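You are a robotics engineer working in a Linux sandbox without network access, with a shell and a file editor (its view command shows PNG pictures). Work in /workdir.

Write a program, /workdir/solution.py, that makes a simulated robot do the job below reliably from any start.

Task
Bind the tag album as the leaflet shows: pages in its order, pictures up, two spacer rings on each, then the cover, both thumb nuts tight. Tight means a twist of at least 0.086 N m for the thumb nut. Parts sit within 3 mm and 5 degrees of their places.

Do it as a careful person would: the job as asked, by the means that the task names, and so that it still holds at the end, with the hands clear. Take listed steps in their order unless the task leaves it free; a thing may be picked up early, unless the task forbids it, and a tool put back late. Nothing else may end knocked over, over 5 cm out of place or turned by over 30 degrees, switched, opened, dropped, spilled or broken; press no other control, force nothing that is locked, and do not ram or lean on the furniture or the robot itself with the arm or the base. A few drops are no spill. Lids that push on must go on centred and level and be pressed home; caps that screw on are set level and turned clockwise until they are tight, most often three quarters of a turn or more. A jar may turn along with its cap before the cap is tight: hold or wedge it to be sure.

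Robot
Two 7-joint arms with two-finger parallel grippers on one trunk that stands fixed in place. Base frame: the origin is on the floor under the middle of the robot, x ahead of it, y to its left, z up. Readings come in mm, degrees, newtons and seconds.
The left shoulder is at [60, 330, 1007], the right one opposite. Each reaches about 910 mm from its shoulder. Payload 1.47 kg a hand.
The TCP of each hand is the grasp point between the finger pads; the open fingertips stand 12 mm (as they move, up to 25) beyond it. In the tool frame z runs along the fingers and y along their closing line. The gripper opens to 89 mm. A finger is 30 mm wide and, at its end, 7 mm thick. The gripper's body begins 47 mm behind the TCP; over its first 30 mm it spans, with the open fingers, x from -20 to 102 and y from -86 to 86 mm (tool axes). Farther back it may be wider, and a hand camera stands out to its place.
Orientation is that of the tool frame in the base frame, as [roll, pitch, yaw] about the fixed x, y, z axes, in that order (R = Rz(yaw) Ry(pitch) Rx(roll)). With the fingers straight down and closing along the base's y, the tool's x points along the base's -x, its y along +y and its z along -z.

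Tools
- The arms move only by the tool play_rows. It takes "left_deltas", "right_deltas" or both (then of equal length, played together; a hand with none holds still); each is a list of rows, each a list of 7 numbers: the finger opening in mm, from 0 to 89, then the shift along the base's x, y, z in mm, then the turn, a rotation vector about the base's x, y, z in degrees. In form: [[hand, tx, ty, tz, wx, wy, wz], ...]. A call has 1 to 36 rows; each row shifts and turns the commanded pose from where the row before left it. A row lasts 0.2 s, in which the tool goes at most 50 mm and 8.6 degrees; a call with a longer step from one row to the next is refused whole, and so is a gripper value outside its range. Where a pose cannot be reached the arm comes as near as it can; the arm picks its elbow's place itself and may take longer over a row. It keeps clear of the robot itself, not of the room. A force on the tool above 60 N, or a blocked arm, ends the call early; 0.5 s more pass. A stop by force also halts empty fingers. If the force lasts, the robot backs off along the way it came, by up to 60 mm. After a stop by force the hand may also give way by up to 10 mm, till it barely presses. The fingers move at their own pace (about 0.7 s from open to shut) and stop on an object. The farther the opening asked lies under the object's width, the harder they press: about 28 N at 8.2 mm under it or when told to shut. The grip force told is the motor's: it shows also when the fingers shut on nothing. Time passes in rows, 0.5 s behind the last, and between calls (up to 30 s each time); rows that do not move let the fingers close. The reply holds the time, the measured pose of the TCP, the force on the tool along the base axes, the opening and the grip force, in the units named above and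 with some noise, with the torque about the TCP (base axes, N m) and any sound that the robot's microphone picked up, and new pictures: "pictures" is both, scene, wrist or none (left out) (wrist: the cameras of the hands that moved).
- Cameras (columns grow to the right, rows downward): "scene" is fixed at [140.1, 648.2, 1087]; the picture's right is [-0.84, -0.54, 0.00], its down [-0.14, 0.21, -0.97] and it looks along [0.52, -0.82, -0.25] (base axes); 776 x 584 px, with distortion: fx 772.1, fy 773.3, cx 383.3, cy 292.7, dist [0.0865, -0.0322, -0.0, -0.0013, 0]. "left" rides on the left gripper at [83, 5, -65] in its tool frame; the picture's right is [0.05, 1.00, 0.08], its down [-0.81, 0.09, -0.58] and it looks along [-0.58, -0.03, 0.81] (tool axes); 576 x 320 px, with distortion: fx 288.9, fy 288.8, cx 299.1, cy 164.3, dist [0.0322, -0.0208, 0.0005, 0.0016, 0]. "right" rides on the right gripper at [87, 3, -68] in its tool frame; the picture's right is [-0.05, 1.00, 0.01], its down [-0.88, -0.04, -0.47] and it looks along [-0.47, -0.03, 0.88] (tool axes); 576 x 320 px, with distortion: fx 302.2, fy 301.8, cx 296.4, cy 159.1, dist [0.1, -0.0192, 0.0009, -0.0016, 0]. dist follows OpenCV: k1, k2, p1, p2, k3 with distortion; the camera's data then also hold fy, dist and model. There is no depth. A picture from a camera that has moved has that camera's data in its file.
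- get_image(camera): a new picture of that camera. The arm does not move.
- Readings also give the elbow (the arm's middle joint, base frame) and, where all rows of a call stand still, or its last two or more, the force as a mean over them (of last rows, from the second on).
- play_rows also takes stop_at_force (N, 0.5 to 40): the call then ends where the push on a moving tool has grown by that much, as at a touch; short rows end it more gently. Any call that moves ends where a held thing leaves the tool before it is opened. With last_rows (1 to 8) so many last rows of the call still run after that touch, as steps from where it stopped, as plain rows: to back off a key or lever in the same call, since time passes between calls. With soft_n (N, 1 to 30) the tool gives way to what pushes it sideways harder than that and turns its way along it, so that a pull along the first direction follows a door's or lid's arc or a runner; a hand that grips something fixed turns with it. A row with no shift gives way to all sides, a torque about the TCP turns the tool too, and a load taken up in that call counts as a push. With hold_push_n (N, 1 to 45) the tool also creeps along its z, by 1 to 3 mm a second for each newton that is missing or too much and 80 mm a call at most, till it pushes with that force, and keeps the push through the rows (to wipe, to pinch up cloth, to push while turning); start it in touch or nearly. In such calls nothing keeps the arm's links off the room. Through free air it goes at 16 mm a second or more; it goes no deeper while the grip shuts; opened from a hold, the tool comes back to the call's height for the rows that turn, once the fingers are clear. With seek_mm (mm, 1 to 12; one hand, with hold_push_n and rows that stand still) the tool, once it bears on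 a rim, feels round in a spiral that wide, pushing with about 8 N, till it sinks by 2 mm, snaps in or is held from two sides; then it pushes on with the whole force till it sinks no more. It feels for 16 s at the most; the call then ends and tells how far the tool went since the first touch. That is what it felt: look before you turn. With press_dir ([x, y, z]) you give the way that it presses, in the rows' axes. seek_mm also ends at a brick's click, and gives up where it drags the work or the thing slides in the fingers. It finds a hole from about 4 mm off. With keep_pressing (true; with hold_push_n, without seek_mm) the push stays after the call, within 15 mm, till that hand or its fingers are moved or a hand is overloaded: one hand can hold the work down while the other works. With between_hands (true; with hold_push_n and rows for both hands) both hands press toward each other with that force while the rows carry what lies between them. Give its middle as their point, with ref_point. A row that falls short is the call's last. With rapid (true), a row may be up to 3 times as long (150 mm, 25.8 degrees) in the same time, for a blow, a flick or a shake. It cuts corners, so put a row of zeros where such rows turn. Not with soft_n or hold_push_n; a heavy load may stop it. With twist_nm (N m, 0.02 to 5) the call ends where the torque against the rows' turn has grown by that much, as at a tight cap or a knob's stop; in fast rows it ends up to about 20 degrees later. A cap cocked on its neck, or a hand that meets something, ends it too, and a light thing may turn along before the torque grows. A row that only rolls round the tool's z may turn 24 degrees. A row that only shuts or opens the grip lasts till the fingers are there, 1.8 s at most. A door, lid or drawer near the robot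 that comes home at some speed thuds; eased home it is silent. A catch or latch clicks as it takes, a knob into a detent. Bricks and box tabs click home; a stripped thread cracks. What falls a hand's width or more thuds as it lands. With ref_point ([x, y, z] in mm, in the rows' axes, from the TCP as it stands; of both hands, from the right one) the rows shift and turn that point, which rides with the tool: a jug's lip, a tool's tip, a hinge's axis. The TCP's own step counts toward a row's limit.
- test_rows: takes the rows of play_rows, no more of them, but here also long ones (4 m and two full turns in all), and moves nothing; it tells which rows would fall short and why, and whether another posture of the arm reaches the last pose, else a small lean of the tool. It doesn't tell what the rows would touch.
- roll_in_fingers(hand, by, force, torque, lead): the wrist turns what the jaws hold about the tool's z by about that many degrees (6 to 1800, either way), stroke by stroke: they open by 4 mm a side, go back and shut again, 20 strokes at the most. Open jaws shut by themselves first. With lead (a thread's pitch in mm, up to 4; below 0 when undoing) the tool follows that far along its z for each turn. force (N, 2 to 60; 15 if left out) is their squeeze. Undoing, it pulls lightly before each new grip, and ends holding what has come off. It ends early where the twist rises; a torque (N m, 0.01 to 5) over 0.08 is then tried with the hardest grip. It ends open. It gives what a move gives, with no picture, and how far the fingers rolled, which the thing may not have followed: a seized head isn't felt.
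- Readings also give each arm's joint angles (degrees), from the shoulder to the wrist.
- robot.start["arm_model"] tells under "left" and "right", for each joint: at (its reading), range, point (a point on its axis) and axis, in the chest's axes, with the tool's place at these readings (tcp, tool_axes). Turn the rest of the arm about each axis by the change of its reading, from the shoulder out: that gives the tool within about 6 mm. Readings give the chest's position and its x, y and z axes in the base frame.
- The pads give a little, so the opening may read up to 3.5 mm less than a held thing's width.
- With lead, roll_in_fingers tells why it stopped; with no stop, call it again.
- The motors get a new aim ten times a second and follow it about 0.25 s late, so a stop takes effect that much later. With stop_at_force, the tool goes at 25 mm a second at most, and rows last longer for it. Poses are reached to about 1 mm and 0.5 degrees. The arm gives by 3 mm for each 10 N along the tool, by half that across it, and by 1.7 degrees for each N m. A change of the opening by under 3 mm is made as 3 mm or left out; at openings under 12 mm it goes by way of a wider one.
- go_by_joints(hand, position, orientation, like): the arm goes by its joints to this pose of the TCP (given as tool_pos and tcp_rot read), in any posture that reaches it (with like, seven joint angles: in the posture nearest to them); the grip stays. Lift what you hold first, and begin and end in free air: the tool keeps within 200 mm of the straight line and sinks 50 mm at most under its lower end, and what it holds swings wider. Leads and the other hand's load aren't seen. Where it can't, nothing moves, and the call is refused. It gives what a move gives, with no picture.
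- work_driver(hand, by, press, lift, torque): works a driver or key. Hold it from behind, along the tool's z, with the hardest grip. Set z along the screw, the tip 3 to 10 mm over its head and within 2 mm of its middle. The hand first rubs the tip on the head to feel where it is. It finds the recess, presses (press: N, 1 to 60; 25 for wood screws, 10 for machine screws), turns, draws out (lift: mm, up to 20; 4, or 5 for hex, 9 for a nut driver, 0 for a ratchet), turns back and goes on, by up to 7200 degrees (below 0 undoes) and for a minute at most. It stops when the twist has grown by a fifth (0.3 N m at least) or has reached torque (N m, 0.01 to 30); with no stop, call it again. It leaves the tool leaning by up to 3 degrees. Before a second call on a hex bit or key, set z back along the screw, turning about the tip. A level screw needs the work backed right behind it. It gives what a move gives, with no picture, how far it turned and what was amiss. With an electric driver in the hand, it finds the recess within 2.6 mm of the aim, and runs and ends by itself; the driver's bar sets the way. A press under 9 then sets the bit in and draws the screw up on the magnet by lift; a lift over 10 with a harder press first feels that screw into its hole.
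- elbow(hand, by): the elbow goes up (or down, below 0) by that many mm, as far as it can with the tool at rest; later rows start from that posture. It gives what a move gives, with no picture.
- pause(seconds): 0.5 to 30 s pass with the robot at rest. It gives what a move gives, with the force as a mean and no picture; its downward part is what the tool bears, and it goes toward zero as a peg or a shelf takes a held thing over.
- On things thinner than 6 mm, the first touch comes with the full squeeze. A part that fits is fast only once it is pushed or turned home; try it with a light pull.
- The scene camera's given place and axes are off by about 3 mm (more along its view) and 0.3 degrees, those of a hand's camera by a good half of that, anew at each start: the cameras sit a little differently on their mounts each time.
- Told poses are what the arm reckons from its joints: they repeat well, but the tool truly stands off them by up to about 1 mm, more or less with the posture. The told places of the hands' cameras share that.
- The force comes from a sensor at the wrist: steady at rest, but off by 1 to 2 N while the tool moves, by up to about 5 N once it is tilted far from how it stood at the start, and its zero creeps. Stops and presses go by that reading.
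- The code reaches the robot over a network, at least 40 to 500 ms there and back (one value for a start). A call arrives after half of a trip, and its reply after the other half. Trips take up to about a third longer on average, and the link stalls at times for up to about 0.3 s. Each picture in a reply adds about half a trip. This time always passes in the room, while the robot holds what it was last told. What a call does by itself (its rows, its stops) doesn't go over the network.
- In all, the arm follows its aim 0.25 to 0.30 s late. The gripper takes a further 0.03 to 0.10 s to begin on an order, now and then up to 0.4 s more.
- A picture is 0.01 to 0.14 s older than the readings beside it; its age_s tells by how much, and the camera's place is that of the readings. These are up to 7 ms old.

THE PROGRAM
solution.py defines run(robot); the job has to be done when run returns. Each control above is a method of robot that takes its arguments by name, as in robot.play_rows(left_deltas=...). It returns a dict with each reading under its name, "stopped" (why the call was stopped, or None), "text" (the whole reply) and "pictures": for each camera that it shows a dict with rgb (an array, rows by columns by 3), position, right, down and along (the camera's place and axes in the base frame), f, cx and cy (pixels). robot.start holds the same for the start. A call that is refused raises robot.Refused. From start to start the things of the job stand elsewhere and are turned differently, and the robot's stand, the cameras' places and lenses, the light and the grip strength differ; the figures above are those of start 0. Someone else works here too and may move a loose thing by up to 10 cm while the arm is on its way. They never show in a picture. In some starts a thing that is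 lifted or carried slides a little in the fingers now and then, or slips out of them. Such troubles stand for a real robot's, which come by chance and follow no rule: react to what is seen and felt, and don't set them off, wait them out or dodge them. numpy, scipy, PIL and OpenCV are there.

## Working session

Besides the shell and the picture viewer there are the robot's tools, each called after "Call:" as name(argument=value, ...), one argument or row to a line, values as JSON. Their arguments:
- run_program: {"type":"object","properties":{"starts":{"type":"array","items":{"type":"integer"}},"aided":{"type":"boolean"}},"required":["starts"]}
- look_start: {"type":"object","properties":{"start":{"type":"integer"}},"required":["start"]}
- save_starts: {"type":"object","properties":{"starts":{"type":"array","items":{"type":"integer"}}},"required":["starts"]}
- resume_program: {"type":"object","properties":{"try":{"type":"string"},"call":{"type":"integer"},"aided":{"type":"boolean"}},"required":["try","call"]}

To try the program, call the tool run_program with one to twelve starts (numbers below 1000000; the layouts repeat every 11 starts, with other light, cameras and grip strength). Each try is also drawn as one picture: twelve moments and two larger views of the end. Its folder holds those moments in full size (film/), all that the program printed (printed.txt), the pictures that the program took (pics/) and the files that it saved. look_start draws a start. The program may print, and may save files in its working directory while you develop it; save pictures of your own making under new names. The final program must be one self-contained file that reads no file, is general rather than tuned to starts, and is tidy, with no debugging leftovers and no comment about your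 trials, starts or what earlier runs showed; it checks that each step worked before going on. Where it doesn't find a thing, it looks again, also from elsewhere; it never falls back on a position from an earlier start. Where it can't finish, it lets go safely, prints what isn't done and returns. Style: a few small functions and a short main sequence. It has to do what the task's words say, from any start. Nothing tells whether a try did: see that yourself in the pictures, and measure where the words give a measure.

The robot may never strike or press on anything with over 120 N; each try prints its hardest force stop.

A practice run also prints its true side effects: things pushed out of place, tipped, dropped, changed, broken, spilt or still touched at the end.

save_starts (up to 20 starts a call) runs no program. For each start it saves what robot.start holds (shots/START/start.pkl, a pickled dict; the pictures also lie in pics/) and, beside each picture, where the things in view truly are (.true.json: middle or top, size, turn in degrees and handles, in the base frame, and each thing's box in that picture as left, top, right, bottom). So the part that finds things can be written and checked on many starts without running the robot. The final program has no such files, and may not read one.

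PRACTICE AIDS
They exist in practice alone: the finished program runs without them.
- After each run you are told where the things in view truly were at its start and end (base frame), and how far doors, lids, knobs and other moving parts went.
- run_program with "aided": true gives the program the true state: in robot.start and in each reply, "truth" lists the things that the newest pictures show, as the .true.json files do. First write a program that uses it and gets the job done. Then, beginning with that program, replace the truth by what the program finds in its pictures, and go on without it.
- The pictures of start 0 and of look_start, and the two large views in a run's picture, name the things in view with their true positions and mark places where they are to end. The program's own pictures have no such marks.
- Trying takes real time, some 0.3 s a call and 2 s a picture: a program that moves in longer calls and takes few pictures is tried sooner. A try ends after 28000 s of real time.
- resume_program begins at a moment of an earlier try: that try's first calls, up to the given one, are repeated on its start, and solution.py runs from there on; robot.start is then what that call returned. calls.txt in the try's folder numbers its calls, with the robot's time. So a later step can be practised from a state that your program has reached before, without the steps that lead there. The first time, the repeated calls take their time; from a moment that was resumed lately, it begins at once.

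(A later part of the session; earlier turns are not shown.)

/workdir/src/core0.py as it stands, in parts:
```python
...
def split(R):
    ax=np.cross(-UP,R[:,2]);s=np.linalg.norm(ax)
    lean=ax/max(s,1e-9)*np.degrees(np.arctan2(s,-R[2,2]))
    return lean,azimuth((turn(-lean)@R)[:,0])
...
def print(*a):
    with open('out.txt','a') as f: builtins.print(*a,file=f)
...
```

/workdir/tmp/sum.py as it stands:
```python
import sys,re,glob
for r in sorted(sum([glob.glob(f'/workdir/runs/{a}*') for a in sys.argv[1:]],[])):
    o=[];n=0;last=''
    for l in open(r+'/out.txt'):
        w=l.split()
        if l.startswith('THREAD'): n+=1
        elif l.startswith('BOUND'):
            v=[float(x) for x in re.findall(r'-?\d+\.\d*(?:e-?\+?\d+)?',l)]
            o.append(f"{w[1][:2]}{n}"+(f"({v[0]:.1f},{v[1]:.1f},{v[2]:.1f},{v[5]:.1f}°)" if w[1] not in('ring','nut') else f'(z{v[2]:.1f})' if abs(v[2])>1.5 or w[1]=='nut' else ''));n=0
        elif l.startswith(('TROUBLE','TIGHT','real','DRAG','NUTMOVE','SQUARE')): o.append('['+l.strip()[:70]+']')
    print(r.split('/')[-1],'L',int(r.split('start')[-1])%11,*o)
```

```bash
cd /workdir; python tmp/sum.py 020; grep -n -v '^study\|^settle' runs/020_start8/out.txt | cut -c1-230 | sed -n 22,85p
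```

```text
020_start0 L 0 [NUTMOVE 0] bl2(0.5,-1.2,-0.2,0.1°) ri3 ri3 or1(-0.1,0.1,0.4,0.0°) ri2 ri1 pu1(1.0,0.0,0.0,0.1°) ri1 ri1 ye1(0.1,0.3,0.5,-0.1°) ri1 ri1 [TROUBLE no red page is in sight Traceback (most recent call last):] re1(-0.1,-0.2,0.7,0.3°) ri1 ri2 [DRAG fr [-30.  -1.]] fr1(0.3,0.2,-0.2,0.2°) [TROUBLE the nut is not in the hand ace)] [TIGHT 2:slip 3] nu2(z-0.9) [TIGHT 2:slip 3] nu2(z-1.8) [real 2114.0626244544983 cpu 24.024004212]
020_start2 L 2 [NUTMOVE 0] [NUTMOVE 90] bl1(1.0,-0.1,0.9,0.3°) ri1 ri1 or1(-0.1,0.7,0.3,-0.1°) ri1 ri1 [NUTMOVE relay] [TROUBLE something is in the way beside the purple page ^^^] [NUTMOVE relay] pu1(-0.1,0.3,-0.2,-0.1°) ri1 ri1 [NUTMOVE relay] [TROUBLE something is in the way beside the yellow page ^^^] [DRAG ye [-28. -10.]] [DRAG ye [-28. -10.]] [DRAG ye [-28. -10.]] ye1(0.1,0.9,0.5,-0.7°) ri1 ri1 re1(0.4,0.5,-0.3,-0.1°) ri1 ri1 fr1(-0.2,0.2,0.9,-0.1°) [TIGHT 2:slip 3] nu2(z-2.0) [NUTMOVE 0] [NUTMOVE 0] [NUTMOVE 0] [NUTMOVE 0] [NUTMOVE 0] [NUTMOVE 0] [NUTMOVE 0] [TROUBLE a nut does not stay upright Traceback (most recent call last):] [NUTMOVE 0] [NUTMOVE 0] [NUTMOVE 0] [NUTMOVE 0] [NUTMOVE 0] [NUTMOVE 0] [NUTMOVE 0] [TROUBLE a nut does not stay upright Traceback (most recent call last):] [NUTMOVE 0] [NUTMOVE 0] [NUTMOVE 0] [NUTMOVE 0] [NUTMOVE 0] [NUTMOVE 0] [NUTMOVE 0] [TROUBLE a nut does not stay upright Traceback (most recent call last):] [NUTMOVE 0] [NUTMOVE 0] [NUTMOVE 0] [NUTMOVE 0] [NUTMOVE 0] [NUTMOVE 0] [NUTMOVE 0] [TROUBLE a nut does not stay upright Traceback (most recent call last):] [NUTMOVE 0] [NUTMOVE 0] [NUTMOVE 0] [NUTMOVE 0] [NUTMOVE 0] [NUTMOVE 0] [NUTMOVE 0] [TROUBLE a nut does not stay upright Traceback (most recent call last):] [TROUBLE the nut is not where it should be ^^^^^^^^^^^^^^^^] [NUTMOVE 90] [TROUBLE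 the nut is not where it should be ^^^^^^^^^^^^^^^^] [TROUBLE the nut is not where it should be ^^^^^^^^^^^^^^^^] [real 3260.898666381836 cpu 68.34823434]
020_start3 L 3 [NUTMOVE 0] bl1(0.4,-1.5,-0.9,-0.0°) ri1 ri1 or1(-0.2,0.4,-0.0,-0.1°) ri1 ri2 [NUTMOVE relay] pu1(0.3,0.1,0.2,0.1°) ri1 ri2 [DRAG ye [-30.  -1.]] [NUTMOVE relay] [TROUBLE something is in the way beside the yellow page ^^^] [DRAG ye [-30.  -1.]] [DRAG ye [-30.  -0.]] [NUTMOVE relay] ye1(0.9,0.2,-0.3,-0.1°) ri1 ri1 re1(-0.0,-0.4,0.5,0.0°) ri2 ri2 [TROUBLE the front cover is not where it should be n choose] [DRAG fr [-30.  -0.]] [NUTMOVE relay] [TROUBLE something is in the way beside the front cover ^^^] [NUTMOVE relay] fr1(0.1,-0.6,0.4,0.3°) [TROUBLE the left arm was stopped on its way  "solution.py", line 395, ] [TROUBLE the nut is not in the hand] [TROUBLE no cards are in sight Traceback (most recent call last):] [TROUBLE the nut is not on the posts Traceback (most recent call last):] [TIGHT 2:slip 3] nu2(z0.3) [TROUBLE no nut is in sight Traceback (most recent call last):] [NUTMOVE 90] [TROUBLE something is in the way beside the nut ^^^^^^^^^^^^^^] [TROUBLE there is no way to take the nut  in bind] [real 2272.0806736946106 cpu 47.61212112]
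020_start4 L 4 [NUTMOVE 0] bl3(0.3,0.5,0.8,0.1°) ri2 ri2 or9(1.2,0.6,-0.1,-0.2°) ri1 ri1 pu1(0.0,-0.3,1.0,-0.0°) ri1 ri1 ye1(0.5,-0.0,1.1,0.1°) ri1 ri2 re1(0.7,-0.2,0.2,0.0°) ri1 ri4 fr1(-0.6,0.2,0.5,0.6°) [TIGHT 2:slip 3] nu2(z-1.8) [TIGHT 2:slip 3] nu2(z-0.9) [real 3048.528683423996 cpu 18.439914175]
020_start7 L 7 [NUTMOVE 180] [NUTMOVE 180] [NUTMOVE 0] bl3(0.8,0.5,0.4,0.3°) ri1 ri1 or1(-0.6,0.4,0.2,0.2°) ri2 ri1 [TROUBLE no purple page is in sight Traceback (most recent call last):] pu1(-0.4,0.5,0.8,0.1°) ri2 ri1 ye1(-0.1,0.3,0.9,0.3°) ri1 ri1 re1(0.1,-0.4,0.9,0.0°) ri1 ri1 fr1(0.0,0.2,-0.7,-0.3°) [TIGHT 2:slip 3] nu2(z0.3) [NUTMOVE 90] [TROUBLE the nut is not in the hand  offset in (0, *offsets)):] [TROUBLE no nut is in sight Traceback (most recent call last):] [TROUBLE no nut is in sight Traceback (most recent call last):] [TROUBLE no nut is in sight Traceback (most recent call last):] [TROUBLE no nut is in sight Traceback (most recent call last):] [TROUBLE no nut is in sight Traceback (most recent call last):] [TROUBLE no nut is in sight Traceback (most recent call last):] [TROUBLE no nut is in sight Traceback (most recent call last):] [TROUBLE no nut is in sight Traceback (most recent call last):] [real 2449.3459787368774 cpu 42.174248318]
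020_start8 L 8 [NUTMOVE 90] [NUTMOVE 0] [TROUBLE the right arm was stopped on its way   work(bench)] [TROUBLE the nut is not in the hand] [NUTMOVE 90] bl3(0.8,-0.0,6.7,-0.1°) [TROUBLE the blue page does not sit in its place Traceback (most recent] bl0(0.9,0.4,6.9,-0.0°) [TROUBLE the blue page does not sit in its place Traceback (most recent] bl0(0.9,0.5,6.6,-0.0°) [TROUBLE the blue page does not sit in its place Traceback (most recent] bl0(1.1,0.3,7.1,-0.1°) [TROUBLE the blue page does not sit in its place Traceback (most recent] [NUTMOVE 90] bl0(1.3,0.5,6.7,-0.0°) [TROUBLE the blue page does not sit in its place Traceback (most recent] bl0(1.3,0.6,6.9,-0.0°) [TROUBLE the blue page does not sit in its place Traceback (most recent] [TROUBLE the left arm was stopped on its way  "solution.py", line 395, ] bl0(1.2,0.5,6.4,-0.0°) [TROUBLE the blue page does not sit in its place Traceback (most recent] [real 749.6020786762238 cpu 32.262313632]
22:  22 r work/survey/play t 54.6 rt 2.0 p [519.7, -480.0, 1007.6] F [-0.2, 0.1, 0.2] 0.0 w 89.0 0.0 J [16, -7, -34, 119, -1, 57, -18] 
23:stock 1.0400734906783407 746.5694877683952 {'back cover': array([717.57, 100.79, 763.48]), 'front cover': array([ 792.13, -161.04,  758.39]), 'blue page': array([ 671.71, -185.51,  758.91]), 'orange page': array([674.92, 365.4 
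25:  23 r examine/study/look/play t 62.1 rt 4.7 p [598.7, -109.0, 846.3] F [0.0, -0.2, 0.3] 0.02 w 60.2 0.2 J [35, 24, -13, 110, 9, 37, -8] 
26:  24 r examine/study/look/play t 64.5 rt 2.2 p [537.7, -27.0, 846.6] F [0.0, 0.0, 0.3] 0.0 w 60.2 0.1 J [44, 21, -12, 114, 5, 36, 5] 
27:read_nut [ 563.79 -100.92  754.02] [ 0.19 -0.98  0.  ] -0.025371698582055277
28:refit nut 0.83 [0.27 0.3  0.89] [ 0.39  0.   -0.  ] [23, 24] [ 564.06 -100.62  754.91]
29:plan nut [ 564. -101.  755.] right 0.5 [0.5 0.  0.  0. ] G [-21.  -0.  10.] [78. -0.] 0 post [181.  51.  88.] [121.  49. 115.] gap 1.9 2.7 tilt 22
30:NUTMOVE 90
32:  25 r examine/study/look/play t 69.7 rt 3.4 p [513.3, -70.6, 854.4] F [0.1, 0.1, 0.0] 0.02 w 25.9 0.0 J [50, 18, -25, 117, 26, 47, 88] 
33:  26 r examine/study/look/play t 72.1 rt 2.0 p [608.1, -53.6, 854.7] F [0.1, 0.1, 0.0] 0.02 w 25.9 0.1 J [41, 34, -23, 92, 29, 57, 86] 
34:refit nut 0.84 [ 0.19  0.55 -0.45] [ 1.91  0.   -0.  ] [26, 27] [ 564.25 -100.07  754.46]
35:  27 r take/grasp/settle/play t 74.1 rt 1.2 p [565.4, -108.7, 794.0] F [0.1, 0.0, 0.2] 0.01 w 25.9 0.0 J [40, 30, -22, 110, 33, 44, 78] 
36:  28 r take/grasp/settle/play t 75.5 rt 0.9 p [565.6, -108.9, 790.5] F [0.0, -0.1, 0.1] 0.01 w 25.9 0.1 J [40, 30, -22, 110, 33, 44, 78] 
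38:  29 r take/grasp/settle/play t 76.9 rt 1.4 p [565.6, -109.8, 790.0] F [-0.1, -0.1, 0.1] 0.01 w 25.9 0.0 J [40, 30, -22, 110, 33, 44, 78] 
40:  30 r take/grasp/feel/play t 79.9 rt 1.9 p [564.9, -109.8, 774.9] F [-0.1, 0.0, 0.3] 0.01 w 25.9 0.0 J [40, 32, -21, 110, 34, 42, 77] 
41:  31 r ready_nut/take/grasp/play t 81.3 rt 1.3 p [565.7, -109.9, 774.7] F [0.2, -0.1, 0.1] 0.02 w 17.3 22.8 J [39, 32, -21, 110, 34, 42, 77] 
42:  32 r work/ready_nut/take/play t 83.0 rt 2.6 p [565.0, -109.8, 789.8] F [0.0, 0.0, -0.7] 0.0 w 17.3 22.2 J [40, 30, -22, 110, 33, 44, 78] 
43:  33 r work/ready_nut/set_down/play t 88.6 rt 7.8 p [513.5, 202.1, 787.4] F [0.0, -0.2, 0.0] 0.03 w 17.3 22.0 J [98, 64, -52, 94, -27, 18, 101] 
44:  34 r ready_nut/set_down/feel/play t 91.7 rt 4.1 p [513.4, 201.2, 773.1] F [0.0, -0.1, 0.7] 0.01 w 17.3 21.8 J [98, 66, -52, 93, -26, 18, 102] STOP row 11 (right hand): the force on the tool changed by as mu
45:  35 r work/ready_nut/set_down/play t 92.7 rt 1.2 p [513.4, 201.2, 773.1] F [0.2, 0.0, 0.6] 0.0 w 17.3 22.8 J [98, 66, -52, 93, -26, 18, 102] 
46:  36 r ready_nut/set_down/release/play t 94.1 rt 1.2 p [513.4, 201.2, 773.1] F [0.3, 0.2, 0.2] -0.02 w 25.9 0.0 J [98, 66, -52, 93, -26, 18, 102] 
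47:  37 r set_down/release/rise/play t 95.7 rt 1.5 p [513.1, 201.2, 788.7] F [0.1, 0.1, -0.1] -0.01 w 25.9 0.1 J [98, 64, -52, 94, -27, 18, 101] 
48:  38 r set_down/release/rise/play t 97.1 rt 0.8 p [512.9, 201.3, 857.5] F [0.4, 0.1, 0.1] 0.0 w 25.9 0.0 J [100, 55, -54, 96, -28, 22, 95] 
49:  39 r work/ready_nut/park/play t 102.6 rt 3.3 p [519.4, -480.6, 1007.5] F [-0.1, 0.0, 0.2] 0.01 w 25.9 0.0 J [128, 7, -149, 119, 8, 58, -25] 
51:  40 l examine/study/look/play t 106.7 rt 3.1 p [570.0, 188.8, 845.9] F [-0.9, -0.3, -0.2] 0.01 w 60.2 0.1 J [35, 15, -20, 123, 10, 32, -7] 
52:  41 l examine/study/look/play t 109.0 rt 1.9 p [505.5, 108.9, 846.5] F [-0.9, -0.2, 0.1] 0.01 w 60.2 0.0 J [44, 10, -18, 130, 2, 30, 10] 
53:read_nut [527.2  200.11 753.06] [0. 0. 1.] -0.17391648199820428
54:refit nut 0.99 [-0.1   0.09 -0.26] [0. 0. 0.] [29, 30] [527.1 200.2 752.8]
55:plan nut [527. 200. 753.] left 0.1 [0.  0.  0.1 0. ] G [ 0.  0. 23.] [10.  0.] 75 post [236.  47. 105.] [83. 68. 71.] gap 2.3 45.5 tilt 0
56:  42 l work/ready_nut/park/play t 113.2 rt 2.6 p [519.6, 480.1, 1007.7] F [-1.3, -0.4, -0.2] 0.04 w 60.2 0.1 J [26, -8, -43, 119, -3, 57, -16] 
58:  43 r examine/study/look/play t 116.5 rt 2.2 p [604.5, -364.5, 859.3] F [0.1, -0.2, 0.2] 0.01 w 60.2 0.1 J [142, -19, -145, 119, -17, 37, 6] 
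59:  44 r examine/study/look/play t 118.8 rt 2.1 p [602.0, -262.5, 859.5] F [0.0, -0.3, -0.1] 0.02 w 60.2 0.0 J [150, -20, -141, 118, -22, 38, 22] 
60:read_nut [ 601.1  -316.17  752.91] [0. 0. 1.] -0.21772747002622708
61:refit nut 0.88 [-0.1  -0.01 -0.29] [0. 0. 0.] [32, 33] [ 601.   -316.18  752.62]
62:plan nut [ 601. -316.  753.] left 270.5 [270.4   0.    0.1   0. ] G [ 0.  0. 23.] [10.  0.] -45 post [-78.  80.   5.] [83. 68. 71.] gap -12.2 45.5 tilt 0
63:plan nut [ 601. -316.  753.] right 0.5 [0.1 0.  0.4 0. ] G [ 0.  0. 24.] [20.  0.] -75 post [196.  51. 102.] [29. 57. 35.] gap 2.3 3.2 tilt 0
64:NUTMOVE 0
66:  45 r examine/study/look/play t 124.1 rt 3.6 p [646.4, -266.5, 856.2] F [-0.2, -0.1, 0.1] 0.02 w 25.9 0.0 J [158, -38, -135, 95, -51, 67, 116] 
67:  46 r examine/study/look/play t 126.6 rt 2.2 p [533.2, -270.4, 857.1] F [-0.2, -0.1, 0.2] 0.02 w 25.9 0.0 J [143, -17, -126, 123, -43, 55, 119] 
68:refit nut 0.95 [ 0.39  0.41 -0.63] [0. 0. 0.] [35, 36] [ 601.39 -315.76  751.99]
69:  47 r take/grasp/settle/play t 128.8 rt 1.3 p [600.4, -316.6, 795.8] F [-0.3, 0.1, 0.0] 0.02 w 25.9 0.0 J [149, -35, -136, 111, -56, 55, 120] 
70:  48 r take/grasp/settle/play t 130.3 rt 0.9 p [601.4, -316.7, 792.3] F [-0.1, 0.0, 0.2] 0.02 w 25.9 0.0 J [149, -36, -136, 111, -57, 55, 121] 
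72:  49 r take/grasp/settle/play t 131.7 rt 0.8 p [600.5, -316.3, 791.1] F [0.1, -0.1, 0.1] 0.01 w 25.9 0.0 J [149, -36, -136, 111, -57, 55, 121] 
74:  50 r take/grasp/settle/play t 133.1 rt 1.3 p [601.9, -315.2, 791.7] F [0.2, -0.2, 0.1] 0.0 w 25.9 0.1 J [149, -36, -136, 110, -57, 55, 121] 
76:  51 r take/grasp/settle/play t 134.5 rt 0.8 p [600.8, -315.7, 791.5] F [-0.1, -0.2, 0.1] 0.02 w 25.9 0.0 J [149, -36, -136, 111, -57, 56, 121] 
78:  52 r take/grasp/feel/play t 137.5 rt 1.7 p [600.8, -316.1, 775.8] F [0.2, -0.1, 0.1] -0.01 w 25.9 0.1 J [151, -37, -138, 110, -58, 54, 122] 
79:  53 r ready_nut/take/grasp/play t 139.0 rt 1.2 p [600.7, -316.2, 776.0] F [0.0, -0.4, 0.1] 0.0 w 17.6 27.9 J [151, -37, -138, 110, -58, 54, 122] 
80:  54 r work/ready_nut/take/play t 140.6 rt 2.1 p [601.0, -315.6, 790.9] F [0.2, -0.1, -0.2] 0.0 w 17.6 27.9 J [150, -36, -137, 111, -57, 55, 121] 
81:  55 r work/ready_nut/set_down/play t 144.5 rt 4.7 p [623.5, 70.2, 863.6] F [-0.3, 0.2, -0.6] -0.01 w 17.6 28.0 J [175, -80, -89, 76, -96, 88, 76]  !!right hand out of reach, approached as far as the arm can: row 15 (row 15: jo
82:TROUBLE the right arm was stopped on its way   work(bench)
83:    ~~~~^^^^^^^
84:  File "solution.py", line 1202, in work
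85:    ready_nut(bench, nut, todo[-1][1])
86:    ~~~~~~~~~^^^^^^^^^^^^^^^^^^^^^^^^^
87:  File "solution.py", line 1113, in ready_nut
88:    set_down(arm, put)
89:    ~~~~~~~~^^^^^^^^^^
90:  File "solution.py", line 958, in set_down
91:    arm.move(*arm.route(above))
92:    ~~~~~~~~^^^^^^^^^^^^^^^^^^^
93:  File "solution.py", line 310, in move
94:    return self.play([(grip, T) for T in poses[1:] + poses[-1:] * max(rest, not goals)], **options)
95:           ~~~~~~~~~^^^^^^^^^^^^^^^^^^^^^^^^^^^^^^^^^^^^^^^^^^^^^^^^^^^^^^^^^^^^^^^^^^^^^^^^^^^^^^^
96:  File "solution.py", line 1259, in _play2
```

View /workdir/runs/020_start8/film.png

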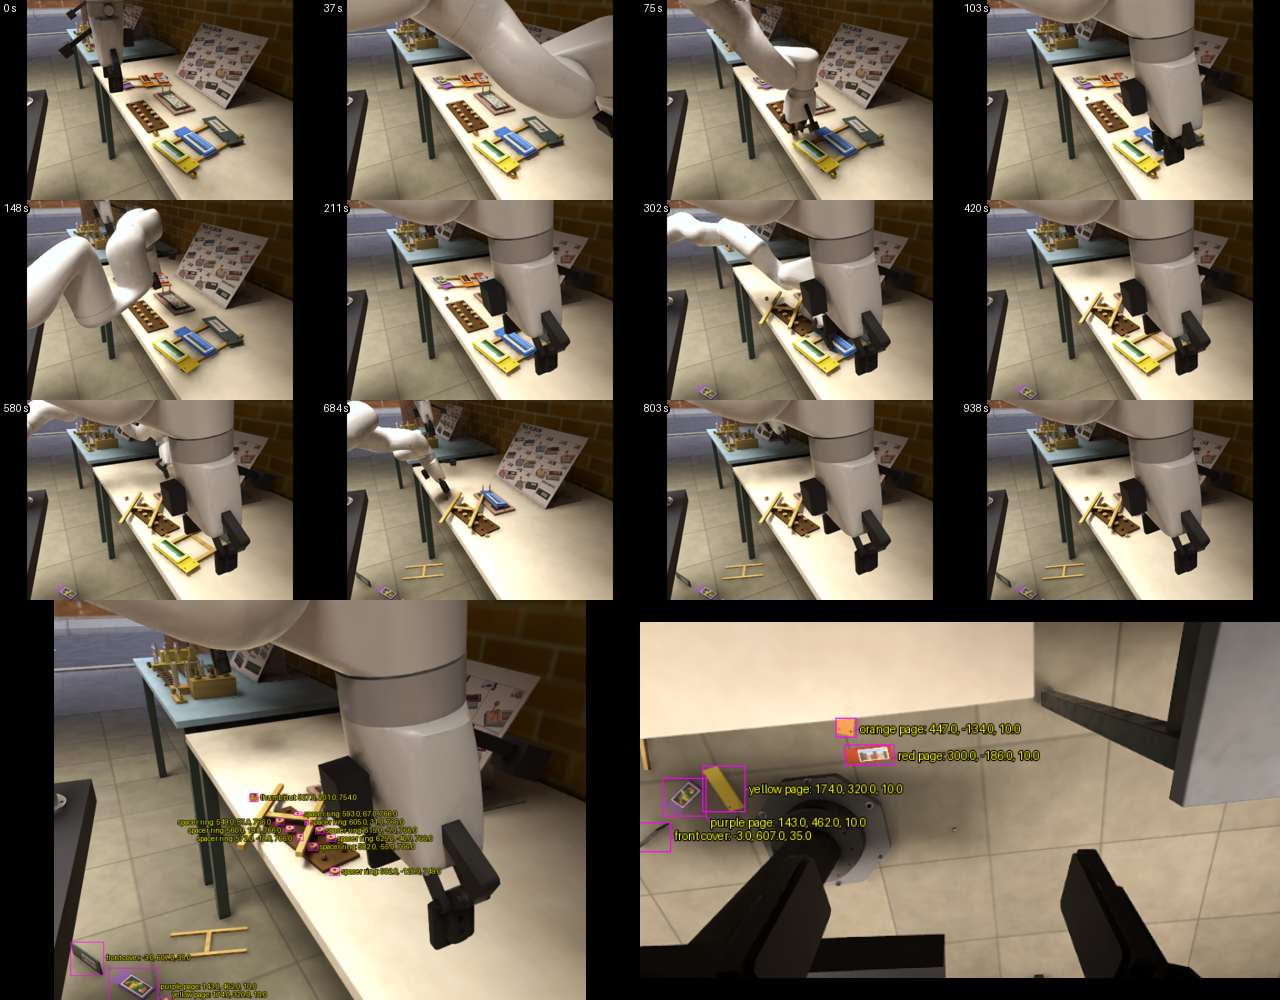

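```bash
cd /workdir; cat > tmp/lg.py <<'EOF'
import sys,re,glob
r,a,b=sys.argv[1],int(sys.argv[2]),int(sys.argv[3]);n=0
for l in open(f'/workdir/runs/{r}/out.txt'):
    m=re.match(r'  (\d+) ([lr]) (\S+) t (\S+) rt \S+ p (\[.*?\]) F (\[.*?\]) \S+ w (\S+) (\S+) J (\[.*?\]) (.*)',l)
    if m:
        n=int(m[1])
        if a<=n<=b: print(n,m[2],'/'.join(m[3].split('/')[-3:-1]),m[5].replace(',',''),*( ['F'+m[6].replace(',','')] if max(map(abs,eval(m[6])))>1.5 else []),'w'+m[7],m[9].replace(',','') if 'J' in sys.argv else '',m[10][:8] if m[10].startswith('STOP') and '!!' not in m[10] else m[10][:200])
    elif a<=n<=b and not l.startswith((' ','Trace','solution.','Trouble')) and ('S' in sys.argv or not l.startswith(('study','settle'))) and l.strip(): print('   ',re.sub(r'\s+',' ',l)[:170])
EOF
python tmp/lg.py 020_start8 55 62 J;python tmp/lg.py 020_start8 82 125 J
```

```text
55 r ready_nut/set_down [623.5 70.2 863.6] w17.6 [175 -80 -89 76 -96 88 76]  !!right hand out of reach, approached as far as the arm can: row 15 (row 15: joint 1 at its end (1 is at the shoulder); short by 10.0 mm and 2.0 degrees)
    TROUBLE the right arm was stopped on its way work(bench) 
    <run_path>.Trouble: the right arm was stopped on its way 
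56 r let_go/rise [623.8 68.4 875.7] w17.6 [175 -76 -92 76 -92 87 76]  !!right hand out of reach, approached as far as the arm can: row 4 (row 4: joint 1 at its end (1 is at the shoulder); short by 4.0 mm and 0.0 degrees)
57 l work/survey [520.0 479.8 1006.6] w60.2 [-18 -6 -1 120 4 57 -21] 
58 r work/survey [520.3 -480.1 1006.6] w17.6 [-18 -6 -1 119 4 57 -21] 
59 l survey/look [529.3 489.7 964.9] w89.0 [-18 -6 -3 129 9 40 -27] 
60 l survey/look [647.8 489.4 953.9] F[-1.8 0.2 -0.4] w89.0 [-16 12 -1 114 16 29 -29] 
61 l survey/look [767.5 489.8 942.2] F[-2.5 0.5 -0.8] w89.0 [-15 31 2 93 19 22 -29] 
62 l survey/look [767.4 299.8 942.4] F[-2.0 0.6 -0.3] w89.0 [11 28 -9 100 7 17 -2] 
82 l survey/look [671.7 249.7 953.6] F[-2.1 0.1 -0.2] w89.0 [22 13 -14 114 -2 27 10] 
83 l survey/look [553.1 249.5 964.2] w89.0 [24 -6 -13 129 -8 38 16] 
84 l survey/look [553.7 58.9 965.3] F[-1.6 0.1 0.1] w89.0 [33 8 -1 113 -13 44 40] 
85 l work/survey [520.1 480.7 1006.2] w89.0 [14 -7 -32 119 -1 57 -18] 
86 r survey/look [547.9 -496.7 964.7] w89.0 [-18 -2 -3 125 10 40 -27] 
87 r survey/look [666.4 -496.3 953.4] w89.0 [-16 16 -1 109 15 30 -28] 
88 r survey/look [785.0 -496.1 942.4] w89.0 [-15 35 2 87 17 24 -28] 
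89 r survey/look [785.4 -306.1 943.2] w89.0 [10 31 -9 94 7 19 -2] 
90 r survey/look [785.8 -116.0 942.5] w89.0 [32 39 -18 82 -2 26 22] 
91 r survey/look [666.6 -115.4 953.8] w89.0 [40 19 -20 105 -6 32 27] 
92 r survey/look [665.8 -306.0 953.9] w89.0 [21 12 -20 116 5 26 -1] 
93 r survey/look [548.4 -306.1 964.8] w89.0 [23 -8 -19 132 -6 38 7] 
94 r survey/look [548.4 -115.5 965.4] w89.0 [31 2 -5 121 -12 42 34] 
95 r work/survey [519.9 -480.1 1007.7] w89.0 [16 -7 -34 119 0 57 -18] 
    stock 1.0400734906783407 746.5694877683952 {'back cover': array([717.91, 100.97, 759.31]), 'front cover': array([ 792.15, -161.35, 757. ]), 'blue page': array([ 671.66, -
96 l study/look [569.5 186.8 845.5] w60.2 [28 15 -13 123 6 32 -4] 
97 l study/look [504.1 107.1 845.6] w60.2 [37 10 -10 130 -1 31 13] 
    read_nut [527.23 199.87 753.26] [0. 0. 1.] -0.1714257483039997 
    refit nut 0.94 [ 0.04 -0.03 0.09] [0. 0. 0.] [65, 66] [527.27 199.84 753.35] 
    plan nut [527. 200. 753.] left 0.1 [0. 0. 0.1 0. ] G [ 0. 0. 23.] [10. 0.] 75 post [236. 47. 105.] [83. 67. 71.] gap 2.9 42.8 tilt 0 
98 l study/look [792.5 283.0 855.7] F[-1.8 0.2 -0.3] w60.2 [16 45 -16 81 12 32 3] 
99 l study/look [803.9 413.0 855.9] w60.2 [2 47 -11 76 15 34 -10] 
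    read_nut [799.86 389.35 751.68] [ 0.99 -0.15 0. ] -0.002233896986678382 
    refit nut 0.71 [-0.12 -0.14 0.27] [ 2.48 0. -0. ] [68, 69] [799.73 389.21 751.95] 
    plan nut [800. 389. 752.] left 297.5 [297. 0.5 0. 0.3] G [-21. -0. 10.] [78. -0.] 0 post [-80. 103. 15.] [ 16. 101. 119.] gap -13.5 2.7 tilt 22 
    plan nut [800. 389. 752.] left 5.1 [2.1 0. 3. 0. ] G [-31. 0. -0.] [60. -0.] -180 post [89. 33. 30.] [199. 53. 112.] gap 2.0 10.9 tilt 90 
    NUTMOVE 90 
100 l study/look [811.0 386.1 856.3] F[-1.9 0.3 -0.2] w25.9 [-5 46 0 80 18 27 -30] 
101 l study/look [793.2 496.1 855.8] F[-2.2 0.3 -0.2] w25.9 [-18 46 4 78 20 30 -42] 
    refit nut 0.79 [-0.7 -1.02 -0.38] [-2.92 0. -0. ] [71, 72] [799.03 388.19 751.56] 
102 l grasp/settle [799.1 387.7 801.5] F[-2.1 0.0 -0.6] w25.9 [-4 49 0 84 21 18 -31] 
103 l grasp/settle [799.0 388.1 797.4] F[-1.9 0.1 -0.6] w25.9 [-5 49 0 84 21 18 -31] 
104 l grasp/feel [799.0 388.4 782.3] F[-2.0 0.0 -0.2] w25.9 [-5 51 1 84 21 17 -32] 
105 l take/grasp [799.0 388.4 782.4] F[-1.7 0.1 1.7] w13.4 [-5 51 1 84 21 17 -32] 
106 l ready_nut/take [799.0 388.4 796.6] F[-2.0 0.4 -0.6] w13.1 [-5 49 0 84 21 18 -31] 
107 l ready_nut/set_down [589.9 199.6 796.8] w13.1 [70 40 -51 116 1 34 86]  !!heard: thud, thud, thud, thud
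108 l set_down/feel [589.5 200.0 786.0] w13.4 [69 41 -50 116 1 33 87] STOP row
109 l ready_nut/set_down [589.7 200.3 786.8] w13.1 [69 41 -50 116 1 33 87] 
110 l set_down/release [589.7 200.1 786.7] w22.1 [69 42 -50 116 1 33 87] 
111 l release/rise [589.5 199.4 802.3] w22.1 [70 40 -52 116 0 35 87] 
112 l release/rise [589.5 199.9 860.6] w22.1 [75 33 -57 115 -4 42 86] 
113 l study/look [626.6 215.2 859.7] w60.2 [33 23 -23 111 14 38 -12] 
114 l study/look [557.0 126.6 859.6] w60.2 [44 15 -22 121 6 35 5] 
    read_nut [584.36 198.62 759.22] [ 0.86 -0.51 0. ] -0.014048833833576423 
    refit nut 0.42 [-0.04 -0. 0.34] [-0.09 -0. 0. ] [74, 75] [584.32 198.62 759.56] 
    plan blue page [ 672. -186. 759.] left 3.4 [0. 0. 3.4 0. ] G [-10. 0. 19.] [40. -0.] 180 post [25. 45. 62.] [77. 63. 97.] gap 5.7 36.1 tilt 0 
115 l study/look [683.3 -102.8 857.4] F[-2.0 -0.2 -0.1] w65.3 [20 50 14 75 36 33 -75] 
116 l study/look [675.5 -195.2 857.1] F[-2.0 -0.2 0.3] w65.3 [31 60 10 57 30 36 -62] 
    refit blue page 1.0 [-0.19 -1.55 0.22] [-0.5 -0.3 -0.31] [77, 78] [ 671.48 -187.09 759.03] 
117 l grasp/settle [675.4 -197.5 797.9] F[-2.0 -0.1 -0.3] w65.3 [31 67 12 55 30 32 -65] 
118 l grasp/settle [675.6 -197.7 794.1] F[-2.0 -0.2 0.0] w65.3 [31 67 12 54 30 32 -65] 
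119 l grasp/settle [673.9 -197.0 793.2] F[-2.1 -0.3 0.4] w65.3 [31 67 12 55 30 32 -65] 
120 l grasp/feel [673.9 -197.4 778.1] F[-1.8 -0.6 0.2] w65.3 [31 69 12 54 30 31 -66] 
121 l take/grasp [673.9 -197.3 778.0] F[-1.9 -0.3 0.2] w55.7 [31 69 12 54 30 31 -66] 
122 l fetch/take [674.6 -197.2 793.0] F[-2.0 -0.5 0.0] w55.7 [32 67 9 54 33 33 -66] 
123 l study/look [619.4 212.2 859.1] F[-1.8 -0.7 -0.2] w55.7 [-14 26 15 108 45 51 -115] 
124 l study/look [734.2 256.7 858.9] F[-2.1 -0.4 0.0] w55.7 [-13 48 12 72 36 64 -106] 
    refit blue page 1.0 [-0.1 -0.15 -0.01] [-0.16 0.19 0.07] [81] [733.15 266.79 839.81] 
    refit back cover 0.92 [-0.27 1.07 -0.11] [ 0.96 -0.16 0.04] [80, 81] [717.64 102.04 759.2 ] 
    posts 0.6726047013157098 [0.26 0.27 0. ] [711.07 167.24 813.23] 96.07145354524471 [0.65 0.12] 
125 l probe/settle [721.7 91.3 843.3] F[-2.0 -0.8 0.4] w55.7 [1 49 14 76 37 52 -97] 
```

```bash
cd /workdir; ln() { awk -v pat="$2" '/^  [0-9]+ [lr] /{n=$1} $0~pat{printf "%s ", n}' runs/$1/out.txt; echo; }; for s in 0 2 3 7; do echo -n "$s: "; ln 020_start$s '^(TROUBLE|TIGHT)'; done; grep -h '^stock' runs/020_start2/out.txt | cut -c1-50 | head -2
```

```text
0: 325 463 547 607 
2: 201 314 587 707 853 995 1128 1279 1307 1350 1378 
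3: 288 493 537 617 623 649 696 750 752 785 813 
7: 227 534 590 616 638 660 682 704 726 748 770 
stock 0.9493701372315553 733.8504958993193 {'back 
stock 0.9493701372315553 733.8504958993193 {'front
```

```bash
cd /workdir; python tmp/lg.py 020_start2 587 608 J | cut -c1-175; echo ...; python tmp/lg.py 020_start2 1326 1350 | grep -v 'survey\|settle'; echo; python tmp/lg.py 020_start2 194 201;  python tmp/lg.py 020_start2 307 314
```

```text
587 r tighten/park [520.1 -480.6 1007.6] w0.0 [27 -8 -44 119 -3 57 -16] 
    TIGHT 2:slip 3 
588 l study/look [711.8 120.5 846.4] w24.9 [28 45 -11 75 1 53 43] 
589 l study/look [709.4 39.8 845.3] w24.9 [32 52 -11 62 1 60 50] 
    refit nut 0.82 [ 0.16 -1.6 -2.05] [-0. -0. -0.] [272, 273] [760.03 100.45 797.06] 
    BOUND nut [-1.61 -0.25 -2.03] [-0. -0. -0.] 
590 l ready_nut/park [520.5 481.0 1006.4] w24.9 [5 -6 -24 119 1 57 -19] 
591 r study/look [576.6 -126.5 847.0] w60.1 [46 21 -26 117 17 36 -18] 
592 r study/look [528.3 -32.5 847.0] w60.1 [56 20 -24 117 12 35 -3] 
    read_nut [549.38 -78.31 738.84] [0. 0. 1.] -0.2106054750066068 
    refit nut 0.97 [ 0.01 -0. 0.09] [0. 0. 0.] [275, 276] [549.38 -78.31 738.93] 
    plan nut [549. -78. 739.] left 27.5 [ 0. 25.4 2.1 0. ] G [ 0. 0. 28.] [10. 0.] 0 post [118. 52. 47.] [40. 73. 63.] gap 5.6 -2.3 tilt 0 
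    plan nut [549. -78. 739.] left 3.0 [0. 1. 2. 1.] G [ 0. 0. 26.] [0. 0.] 0 post [86. 65. 40.] [61. 69. 11.] gap 5.5 7.5 tilt 0 
    NUTMOVE 0 
593 r grasp/park [519.3 -481.0 1008.4] w60.1 [34 -9 -51 119 -5 58 -15] 
594 l study/look [496.6 -25.1 843.2] w24.9 [36 26 4 104 -2 50 40] 
595 l study/look [522.5 -128.0 843.4] w24.9 [42 43 4 76 -4 61 46] 
    refit nut 0.88 [-0.1 -0.7 -0.23] [0. 0. 0.] [278, 279] [549.28 -79.01 738.7 ] 
596 l grasp/settle [549.7 -78.1 782.2] w24.9 [37 45 4 83 -3 52 42] 
597 l grasp/settle [549.6 -77.7 778.1] w24.9 [37 45 4 83 -3 52 42] 
598 l grasp/settle [549.4 -79.1 779.9] w24.9 [37 45 4 83 -3 52 42] 
599 l grasp/feel [549.4 -79.4 763.7] w24.9 [37 47 4 83 -4 50 42] 
600 l take/grasp [549.5 -79.5 764.2] w16.1 [37 47 4 83 -4 50 42] 
601 l ready_nut/take [549.3 -78.8 779.4] w16.1 [37 45 4 83 -3 52 42] 
602 l ready_nut/set_down [710.5 200.6 778.0] w16.1 [11 50 0 74 0 55 11] 
603 l set_down/feel [710.4 200.7 764.3] w16.1 [11 52 0 74 0 54 11] STOP row
604 l ready_nut/set_down [710.4 200.7 764.3] w16.1 [11 52 0 74 0 54 11] 
605 l set_down/release [710.4 200.7 764.3] w25.3 [11 52 0 74 0 54 11] 
606 l release/rise [710.0 200.9 780.1] w25.3 [11 50 0 74 0 56 11] 
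607 l release/rise [709.7 200.6 843.3] w25.3 [11 45 0 72 0 63 11] 
608 l study/look [693.5 152.1 847.4] w60.1 [14 33 2 97 -4 34 7] 
...
    stock 0.9493701372315553 733.8504958993193 {'front cover': array([736.63, 42.69, 782.55])} 0 [array([ 792.33, -217.74, 736.85]), array([599.37, 161.33, 739.85]), array([5
1334 r study/look [777.8 -297.6 834.8] w60.1  
1335 r study/look [801.0 -194.4 835.6] w60.1  
    read_nut [ 789.5 -216.65 738.41] [ 1. -0.05 0. ] -0.005357539641903041 
    refit nut 0.61 [-0.06 -0.04 0.06] [ 0.95 0. -0. ] [596, 597] [ 789.44 -216.69 738.47] 
    plan nut [ 789. -217. 738.] right 273.5 [270.7 2.7 0. 1.8] G [-22. 0. 10.] [78. 0.] 0 post [-76. 103. 12.] [ 35. 99. 126.] gap -1.1 2.0 tilt 22 
    plan nut [ 789. -217. 738.] right 3.0 [1.2 1.7 0.1 1.7] G [-24. 0. 0.] [80. 0.] -180 post [26. 65. 14.] [149. 56. 95.] gap 1.4 4.8 tilt 90 
    NUTMOVE 90 
1336 r study/look [761.1 -267.8 842.3] w24.9  
1337 r study/look [718.1 -158.2 841.6] w24.9  
    refit nut 0.59 [ 0.01 -0.51 1.61] [1. 0. 0.] [599, 600] [ 789.45 -217.2 740.08] 
1340 r grasp/feel [789.6 -217.0 763.1] w24.9  
1341 r take/grasp [789.7 -216.9 763.5] w12.8  
1342 r ready_nut/take [790.6 -216.9 778.6] F[0.4 -0.3 -2.3] w12.8  
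1343 r ready_nut/set_down [590.2 -100.8 776.9] F[0.5 -0.3 -1.7] w12.8  
1344 r set_down/feel [590.2 -99.7 771.1] w12.8  STOP row
1345 r ready_nut/set_down [590.5 -100.2 771.8] F[0.3 -0.1 -2.0] w12.8  
1346 r set_down/release [590.6 -100.1 771.9] w22.4   !!heard: thud
1347 r release/rise [589.8 -99.8 787.9] w22.4  
1348 r release/rise [589.6 -100.5 846.2] w22.4  
1349 r study/look [567.4 -57.9 846.3] w60.5  
1350 r study/look [606.8 -148.4 846.5] w60.5  
    read_nut [ 590.28 -100.04 748.41] [ 0.5 0.87 -0. ] 0.009235266153955785 
    refit nut 0.06 [0.01 0.05 0. ] [0.04 0. 0. ] [602, 603] [590.29 -99.99 748.41] 
    TROUBLE the nut is not where it should be ^^^^^^^^^^^^^^^^ 
    <run_path>.NotThere: the nut is not where it should be 

194 l study/look [757.2 348.5 846.0] w60.1  
195 l study/look [753.5 434.9 846.1] w60.1  
    refit purple page 0.93 [-0.91 -0.31 -0.45] [-0.25 -0.14 0.07] [97, 98] [775.27 360.18 745.44] 
196 l grasp/settle [761.9 405.1 784.0] w60.1  
197 l grasp/settle [761.5 405.3 779.4] w60.1  
198 l grasp/settle [760.4 404.8 780.8] w60.1  
199 l grasp/settle [762.2 404.6 780.7] w60.1  
200 l grasp/settle [761.0 405.0 780.1] w60.1  
201 l grasp/feel [761.2 405.0 769.6] w60.1  STOP row
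    TROUBLE something is in the way beside the purple page ^^^ 
    <run_path>.Trouble: something is in the way beside the purple page 
307 l study/look [660.7 62.1 845.8] w23.5  
    refit ring 0.88 [0.97 0.08 0.08] [-0. -0. -0.] [149, 150] [726.42 105.45 764.62] 
    BOUND ring [ 0.14 -0.96 0.08] [-0. -0. -0.] 
    plan yellow page [867. 392. 747.] left 135.9 [70.7 62.3 3. 3.2] G [-10. -0. 23.] [25. 0.] 0 post [-30. 77. 67.] [-24. 97. 117.] gap 10.0 23.3 tilt 8 
    plan yellow page [867. 392. 747.] left 8.5 [0.4 0.7 7.5 0. ] G [-51. -2. 20.] [30. -7.] -4 post [17. 59. 80.] [107. 39. 49.] gap 3.1 2.5 tilt 0 
    NUTMOVE relay 
308 l study/look [820.7 393.6 850.2] w59.6  
309 l study/look [799.0 461.7 850.4] w59.6  
    refit yellow page 1.0 [-0.16 -0.53 -1.54] [-0.03 0.21 -0.07] [152, 153] [866.82 391.81 745.7 ] 
310 l grasp/settle [833.7 431.0 785.5] w59.6  
311 l grasp/settle [833.7 430.9 781.8] w59.6  
312 l grasp/settle [833.8 431.0 781.3] w59.6  
313 l grasp/settle [833.9 430.8 780.4] w59.6  
314 l grasp/feel [834.1 431.0 775.4] w59.6  STOP row
    TROUBLE something is in the way beside the yellow page ^^^ 
    <run_path>.Trouble: something is in the way beside the yellow page 
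```

```bash
cd /workdir; python tmp/lg.py 020_start3 491 493; python tmp/lg.py 020_start3 600 628 J | cut -c1-260; echo ...; python tmp/lg.py 020_start3 668 696 | grep -v 'survey\|settle'
```

```text
491 l draw_nearer/park [521.2 479.6 1006.2] w25.2  
492 r study/look [826.6 -252.9 850.8] w44.4  
493 r study/look [810.9 -155.8 851.3] w44.4  
    refit front cover 0.22 [-2.39 -0.68 -0.15] [-0.17 -0.15 -0.33] [226, 227] [ 850.95 -204.82 756.27] 
    TROUBLE the front cover is not where it should be n choose 
    <run_path>.NotThere: the front cover is not where it should be 
600 l probe/look [731.3 125.4 830.2] w60.3 [39 63 -36 52 14 70 121] 
    refit front cover 1.0 [0.11 0.05 0.18] [ 0.05 -0.1 0.05] [285] [741.48 98.13 808.68] 
    THREAD front cover 0 -1.2 
    lower 6.530966231112416 3.2443646972263878 [-0.08 -0.11 7.28] 
601 l lower_home/feel [731.4 125.3 827.5] w60.3 [39 63 -36 52 14 70 121] 
602 l lower_home/release [731.3 125.3 827.6] w69.2 [39 63 -36 52 14 70 121] 
603 l release/rise [731.2 125.3 842.2] w69.2 [39 62 -36 52 14 72 121] 
604 l release/rise [731.6 125.0 857.4] w69.2 [39 62 -36 50 14 74 121] 
605 l study/look [700.4 79.0 857.8] w69.2 [45 59 -36 56 13 73 124] 
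606 l study/look [664.0 22.7 857.4] w69.2 [52 59 -39 57 14 74 128] 
    refit front cover 1.0 [0.57 0.21 0.4 ] [ 0.59 -0.16 0.29] [287, 288] [741.99 98.44 801.8 ] 
    BOUND front cover [ 0.07 -0.6 0.4 ] [ 0.59 -0.16 0.29] 
607 l study/look [772.1 110.2 851.0] w59.9 [24 45 -8 81 3 28 6] 
608 l study/look [827.6 197.3 851.4] w59.9 [12 53 -4 68 6 33 -5] 
    read_nut [811.59 183.96 751.09] [0. 0. 1.] -0.24903336165225104 
    refit nut 0.89 [-0.09 0.05 -0.36] [0. 0. 0.] [290, 291] [811.5 184.02 750.73] 
    plan nut [812. 184. 751.] left 17.9 [17.8 0. 0.1 0. ] G [ 0. 0. 24.] [10. 0.] -15 post [-0. 79. 4.] [30. 79. 74.] gap 2.8 6.8 tilt 0 
609 l study/look [781.7 239.0 852.0] w27.4 [8 52 -3 61 4 57 -10] 
610 l study/look [755.3 139.1 851.5] w27.4 [17 50 -3 65 3 55 -1] 
    refit nut 0.85 [-0.12 -0.21 0.44] [0. 0. 0.] [293, 294] [811.38 183.81 751.17] 
611 l grasp/settle [810.0 181.3 792.4] w27.4 [11 73 0 34 1 64 -4] 
612 l grasp/settle [810.5 181.0 788.8] w27.4 [11 73 0 33 1 63 -4] 
613 l grasp/settle [811.2 183.9 789.4] w27.4 [11 76 0 27 1 67 -4] 
614 l grasp/feel [810.9 183.9 774.9] w27.4 [11 78 0 27 1 65 -4] 
615 l take/grasp [811.0 184.4 774.4] w18.1 [11 77 0 28 1 65 -4] 
616 l fetch/take [811.2 184.3 789.1] w18.1 [11 77 0 27 1 67 -4] 
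617 l study/look [809.3 184.2 847.6] w18.1 [11 74 0 23 1 73 -4]  !!left hand out of reach, approached as far as the arm can: row 2 (row 2: the arm is stretched; short by 12.0 mm and 0.0 degrees)
    TROUBLE the left arm was stopped on its way "solution.py", line 395, in study 
    <run_path>.Trouble: the left arm was stopped on its way 
618 l let_go/rise [807.9 184.3 862.3] w18.1 [11 75 0 19 1 76 -4] 
619 l let_go/rise [808.0 184.4 862.1] w18.1 [11 75 0 19 1 76 -4] 
    plan nut [811. 184. 751.] left 14.1 [14.1 0. 0. 0. ] G [ -2. 0. 111.] [10. 0.] -15 post [-3. 87. 4.] [243. 44. 92.] gap 91.1 3.0 tilt 0 
620 l let_go/set_down [788.6 195.7 862.3] w18.1 [10 86 -1 -4 0 88 3]  !!left hand out of reach, approached as far as the arm can: row 3 (row 3: joint 4 at its end (1 is at the shoulder); short by 18.0 mm and 5.0 degrees)
621 l work/survey [520.6 480.0 1006.9] w18.1 [-13 -5 -6 119 3 57 -21] 
622 r work/survey [520.9 -479.8 1007.2] w69.2 [-19 -5 -1 119 4 57 -21] 
623 l survey/look [519.7 461.8 965.2] w88.8 [-18 -9 0 133 9 39 -24]  !!heard: thud
    TROUBLE the nut is not in the hand 
    <run_path>.Trouble: the nut is not in the hand 
624 l let_go/release [519.8 462.0 965.3] w88.8 [-18 -9 0 133 9 39 -24] 
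625 l release/rise [520.3 461.6 980.2] w88.8 [-18 -10 0 131 8 42 -23] 
626 l release/rise [520.4 461.6 979.9] w88.8 [-18 -10 0 131 8 42 -23] 
627 l let_go/park [520.8 480.2 1006.2] w88.8 [-19 -6 0 119 4 57 -21] 
628 l work/survey [520.7 480.0 1006.2] w88.8 [-19 -6 0 119 4 57 -21] 
...
    stock 1.0848375904860583 744.3538439673898 {'front cover': array([742.01, 98.54, 803.09])} 0 [array([551.47, 261.89, 753.35]), array([668.25, 465.91, 756.35])] 
672 l study/look [593.6 274.8 843.8] w59.9  
673 l study/look [541.4 190.5 843.8] w59.9  
    read_nut [550.41 261.45 750.79] [0. 0. 1.] -0.18249073770563634 
    refit nut 0.95 [-0. 0.01 -0.01] [0. 0. 0.] [333, 334] [550.41 261.46 750.78] 
    plan nut [550. 261. 751.] left 0.1 [0. 0. 0.1 0. ] G [ 0. 0. 24.] [10. 0.] 75 post [232. 46. 98.] [29. 79. 74.] gap 2.8 6.8 tilt 0 
674 l study/look [492.2 233.1 852.2] w26.6  
675 l study/look [597.1 230.5 852.5] w26.6  
    refit nut 0.83 [ 0.04 -0.46 0.3 ] [0. 0. 0.] [336, 337] [550.45 261. 751.08] 
679 l grasp/feel [550.5 261.3 774.2] w26.6  
680 l take/grasp [550.5 261.3 774.2] w18.1  
681 l fetch/take [550.3 261.1 789.3] w18.1  
682 l study/look [680.4 160.9 858.8] w18.1  
683 l study/look [704.3 106.6 859.8] w18.1  
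    refit front cover 0.95 [-0.51 0.02 -0.05] [-0.21 -0.25 0.15] [339, 340] [741.49 98.56 803.04] 
    posts 0.6355237716283554 [ 0.37 -0.16 0.02] [726.01 164.96 818.65] 102.94882570557405 [ 0.06 -0.8 ] 
687 l probe/feel [744.0 173.6 846.3] w18.1  STOP row
    THREAD nut (4.5, 0, 0) 3.1 
690 l probe/feel [745.3 169.4 844.1] F[0.3 0.2 2.8] w18.1  
    THREAD nut 0 0.9 
691 l fetch/start_nut [744.9 168.5 844.3] F[-0.5 0.2 4.0] w18.1  
692 l start_nut/release [745.0 169.6 841.6] w27.4  
693 l release/rise [744.9 168.9 857.0] w27.4  
694 l release/rise [745.0 169.0 856.8] w27.4  
695 l study/look [731.4 113.5 855.3] w27.4  
696 l study/look [677.3 149.9 855.1] w27.4  
    refit nut 0.67 [-2.44 -4.78 -0.65] [0. 0. 0.] [342, 343] [742.39 164.47 821.19] 
    TROUBLE the nut is not on the posts Traceback (most recent call last): 
    <run_path>.Trouble: the nut is not on the posts 
```

```bash
cd /workdir; python tmp/lg.py 020_start0 452 463 | cut -c1-200; echo ...; python tmp/lg.py 020_start7 574 590 | grep -v 'survey\|settle'; grep -h 'heard' runs/020_start[037]/out.txt | cut -c1-50,170-260
```

```text
452 r study/look [661.1 -176.4 855.7] w64.8  
    refit front cover 1.0 [-0.15 0.38 -0.25] [ 0.15 -0.35 0.18] [207, 208] [ 712.33 -159.3 793.67] 
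    BOUND front cover [ 0.35 0.2 -0.25] [ 0.15 -0.35 0.18] 
453 r study/look [669.9 -47.5 851.0] w59.6  
454 r study/look [604.7 68.6 850.8] w59.6  
    read_nut [651.48 -2.31 748.62] [0. 0. 1.] -0.22852234500020346 
    refit nut 0.94 [0.08 0.04 0.25] [0. 0. 0.] [210, 211] [651.56 -2.27 748.87] 
    plan nut [652. -2. 749.] left 2.9 [0.3 1.6 1. 0. ] G [ 0. 0. 25.] [30. 0.] 30 post [97. 54. 88.] [15. 58. 46.] gap 2.0 5.5 tilt 0 
455 r grasp/park [519.7 -479.0 1007.6] w59.6  
456 l study/look [600.9 27.3 846.4] w26.0  
457 l study/look [612.4 -86.9 845.9] w26.0  
    refit nut 0.79 [-2.08 2.53 -0.09] [0. 0. 0.] [213, 214] [649.48 0.26 748.77] 
458 l grasp/settle [649.0 -0.9 792.9] w26.0  
459 l grasp/settle [649.1 -1.0 789.4] w26.0  
460 l grasp/settle [649.5 0.3 787.4] w26.0  
461 l grasp/feel [649.6 0.4 772.5] w26.0  
462 l take/grasp [649.7 0.4 772.6] w5.6  
463 l fetch/take [649.8 0.6 787.1] w5.6  
    TROUBLE the nut is not in the hand ace) 
    <run_path>.Trouble: the nut is not in the hand 
...
574 l probe/feel [703.4 145.2 838.3] w16.8  STOP row
    THREAD nut [1.1 0. 0. ] 3.1 
579 l probe/feel [702.5 144.6 844.1] w16.8  STOP row
    THREAD nut [0.55 0.95 0. ] 8.9 
585 l probe/feel [703.1 143.7 844.2] w16.1  STOP row
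    THREAD nut [-0.55 0.95 0. ] 9.0 
588 l probe/feel [703.3 143.4 844.7] w15.6  STOP row
    THREAD nut [-1.1 0. 0. ] 9.5 
    TROUBLE the nut is not in the hand offset in (0, *offsets)): 
    <run_path>.Trouble: the nut is not in the hand 
  623 l work/survey/look/play t 1294.3 rt 1.7 p [5
```

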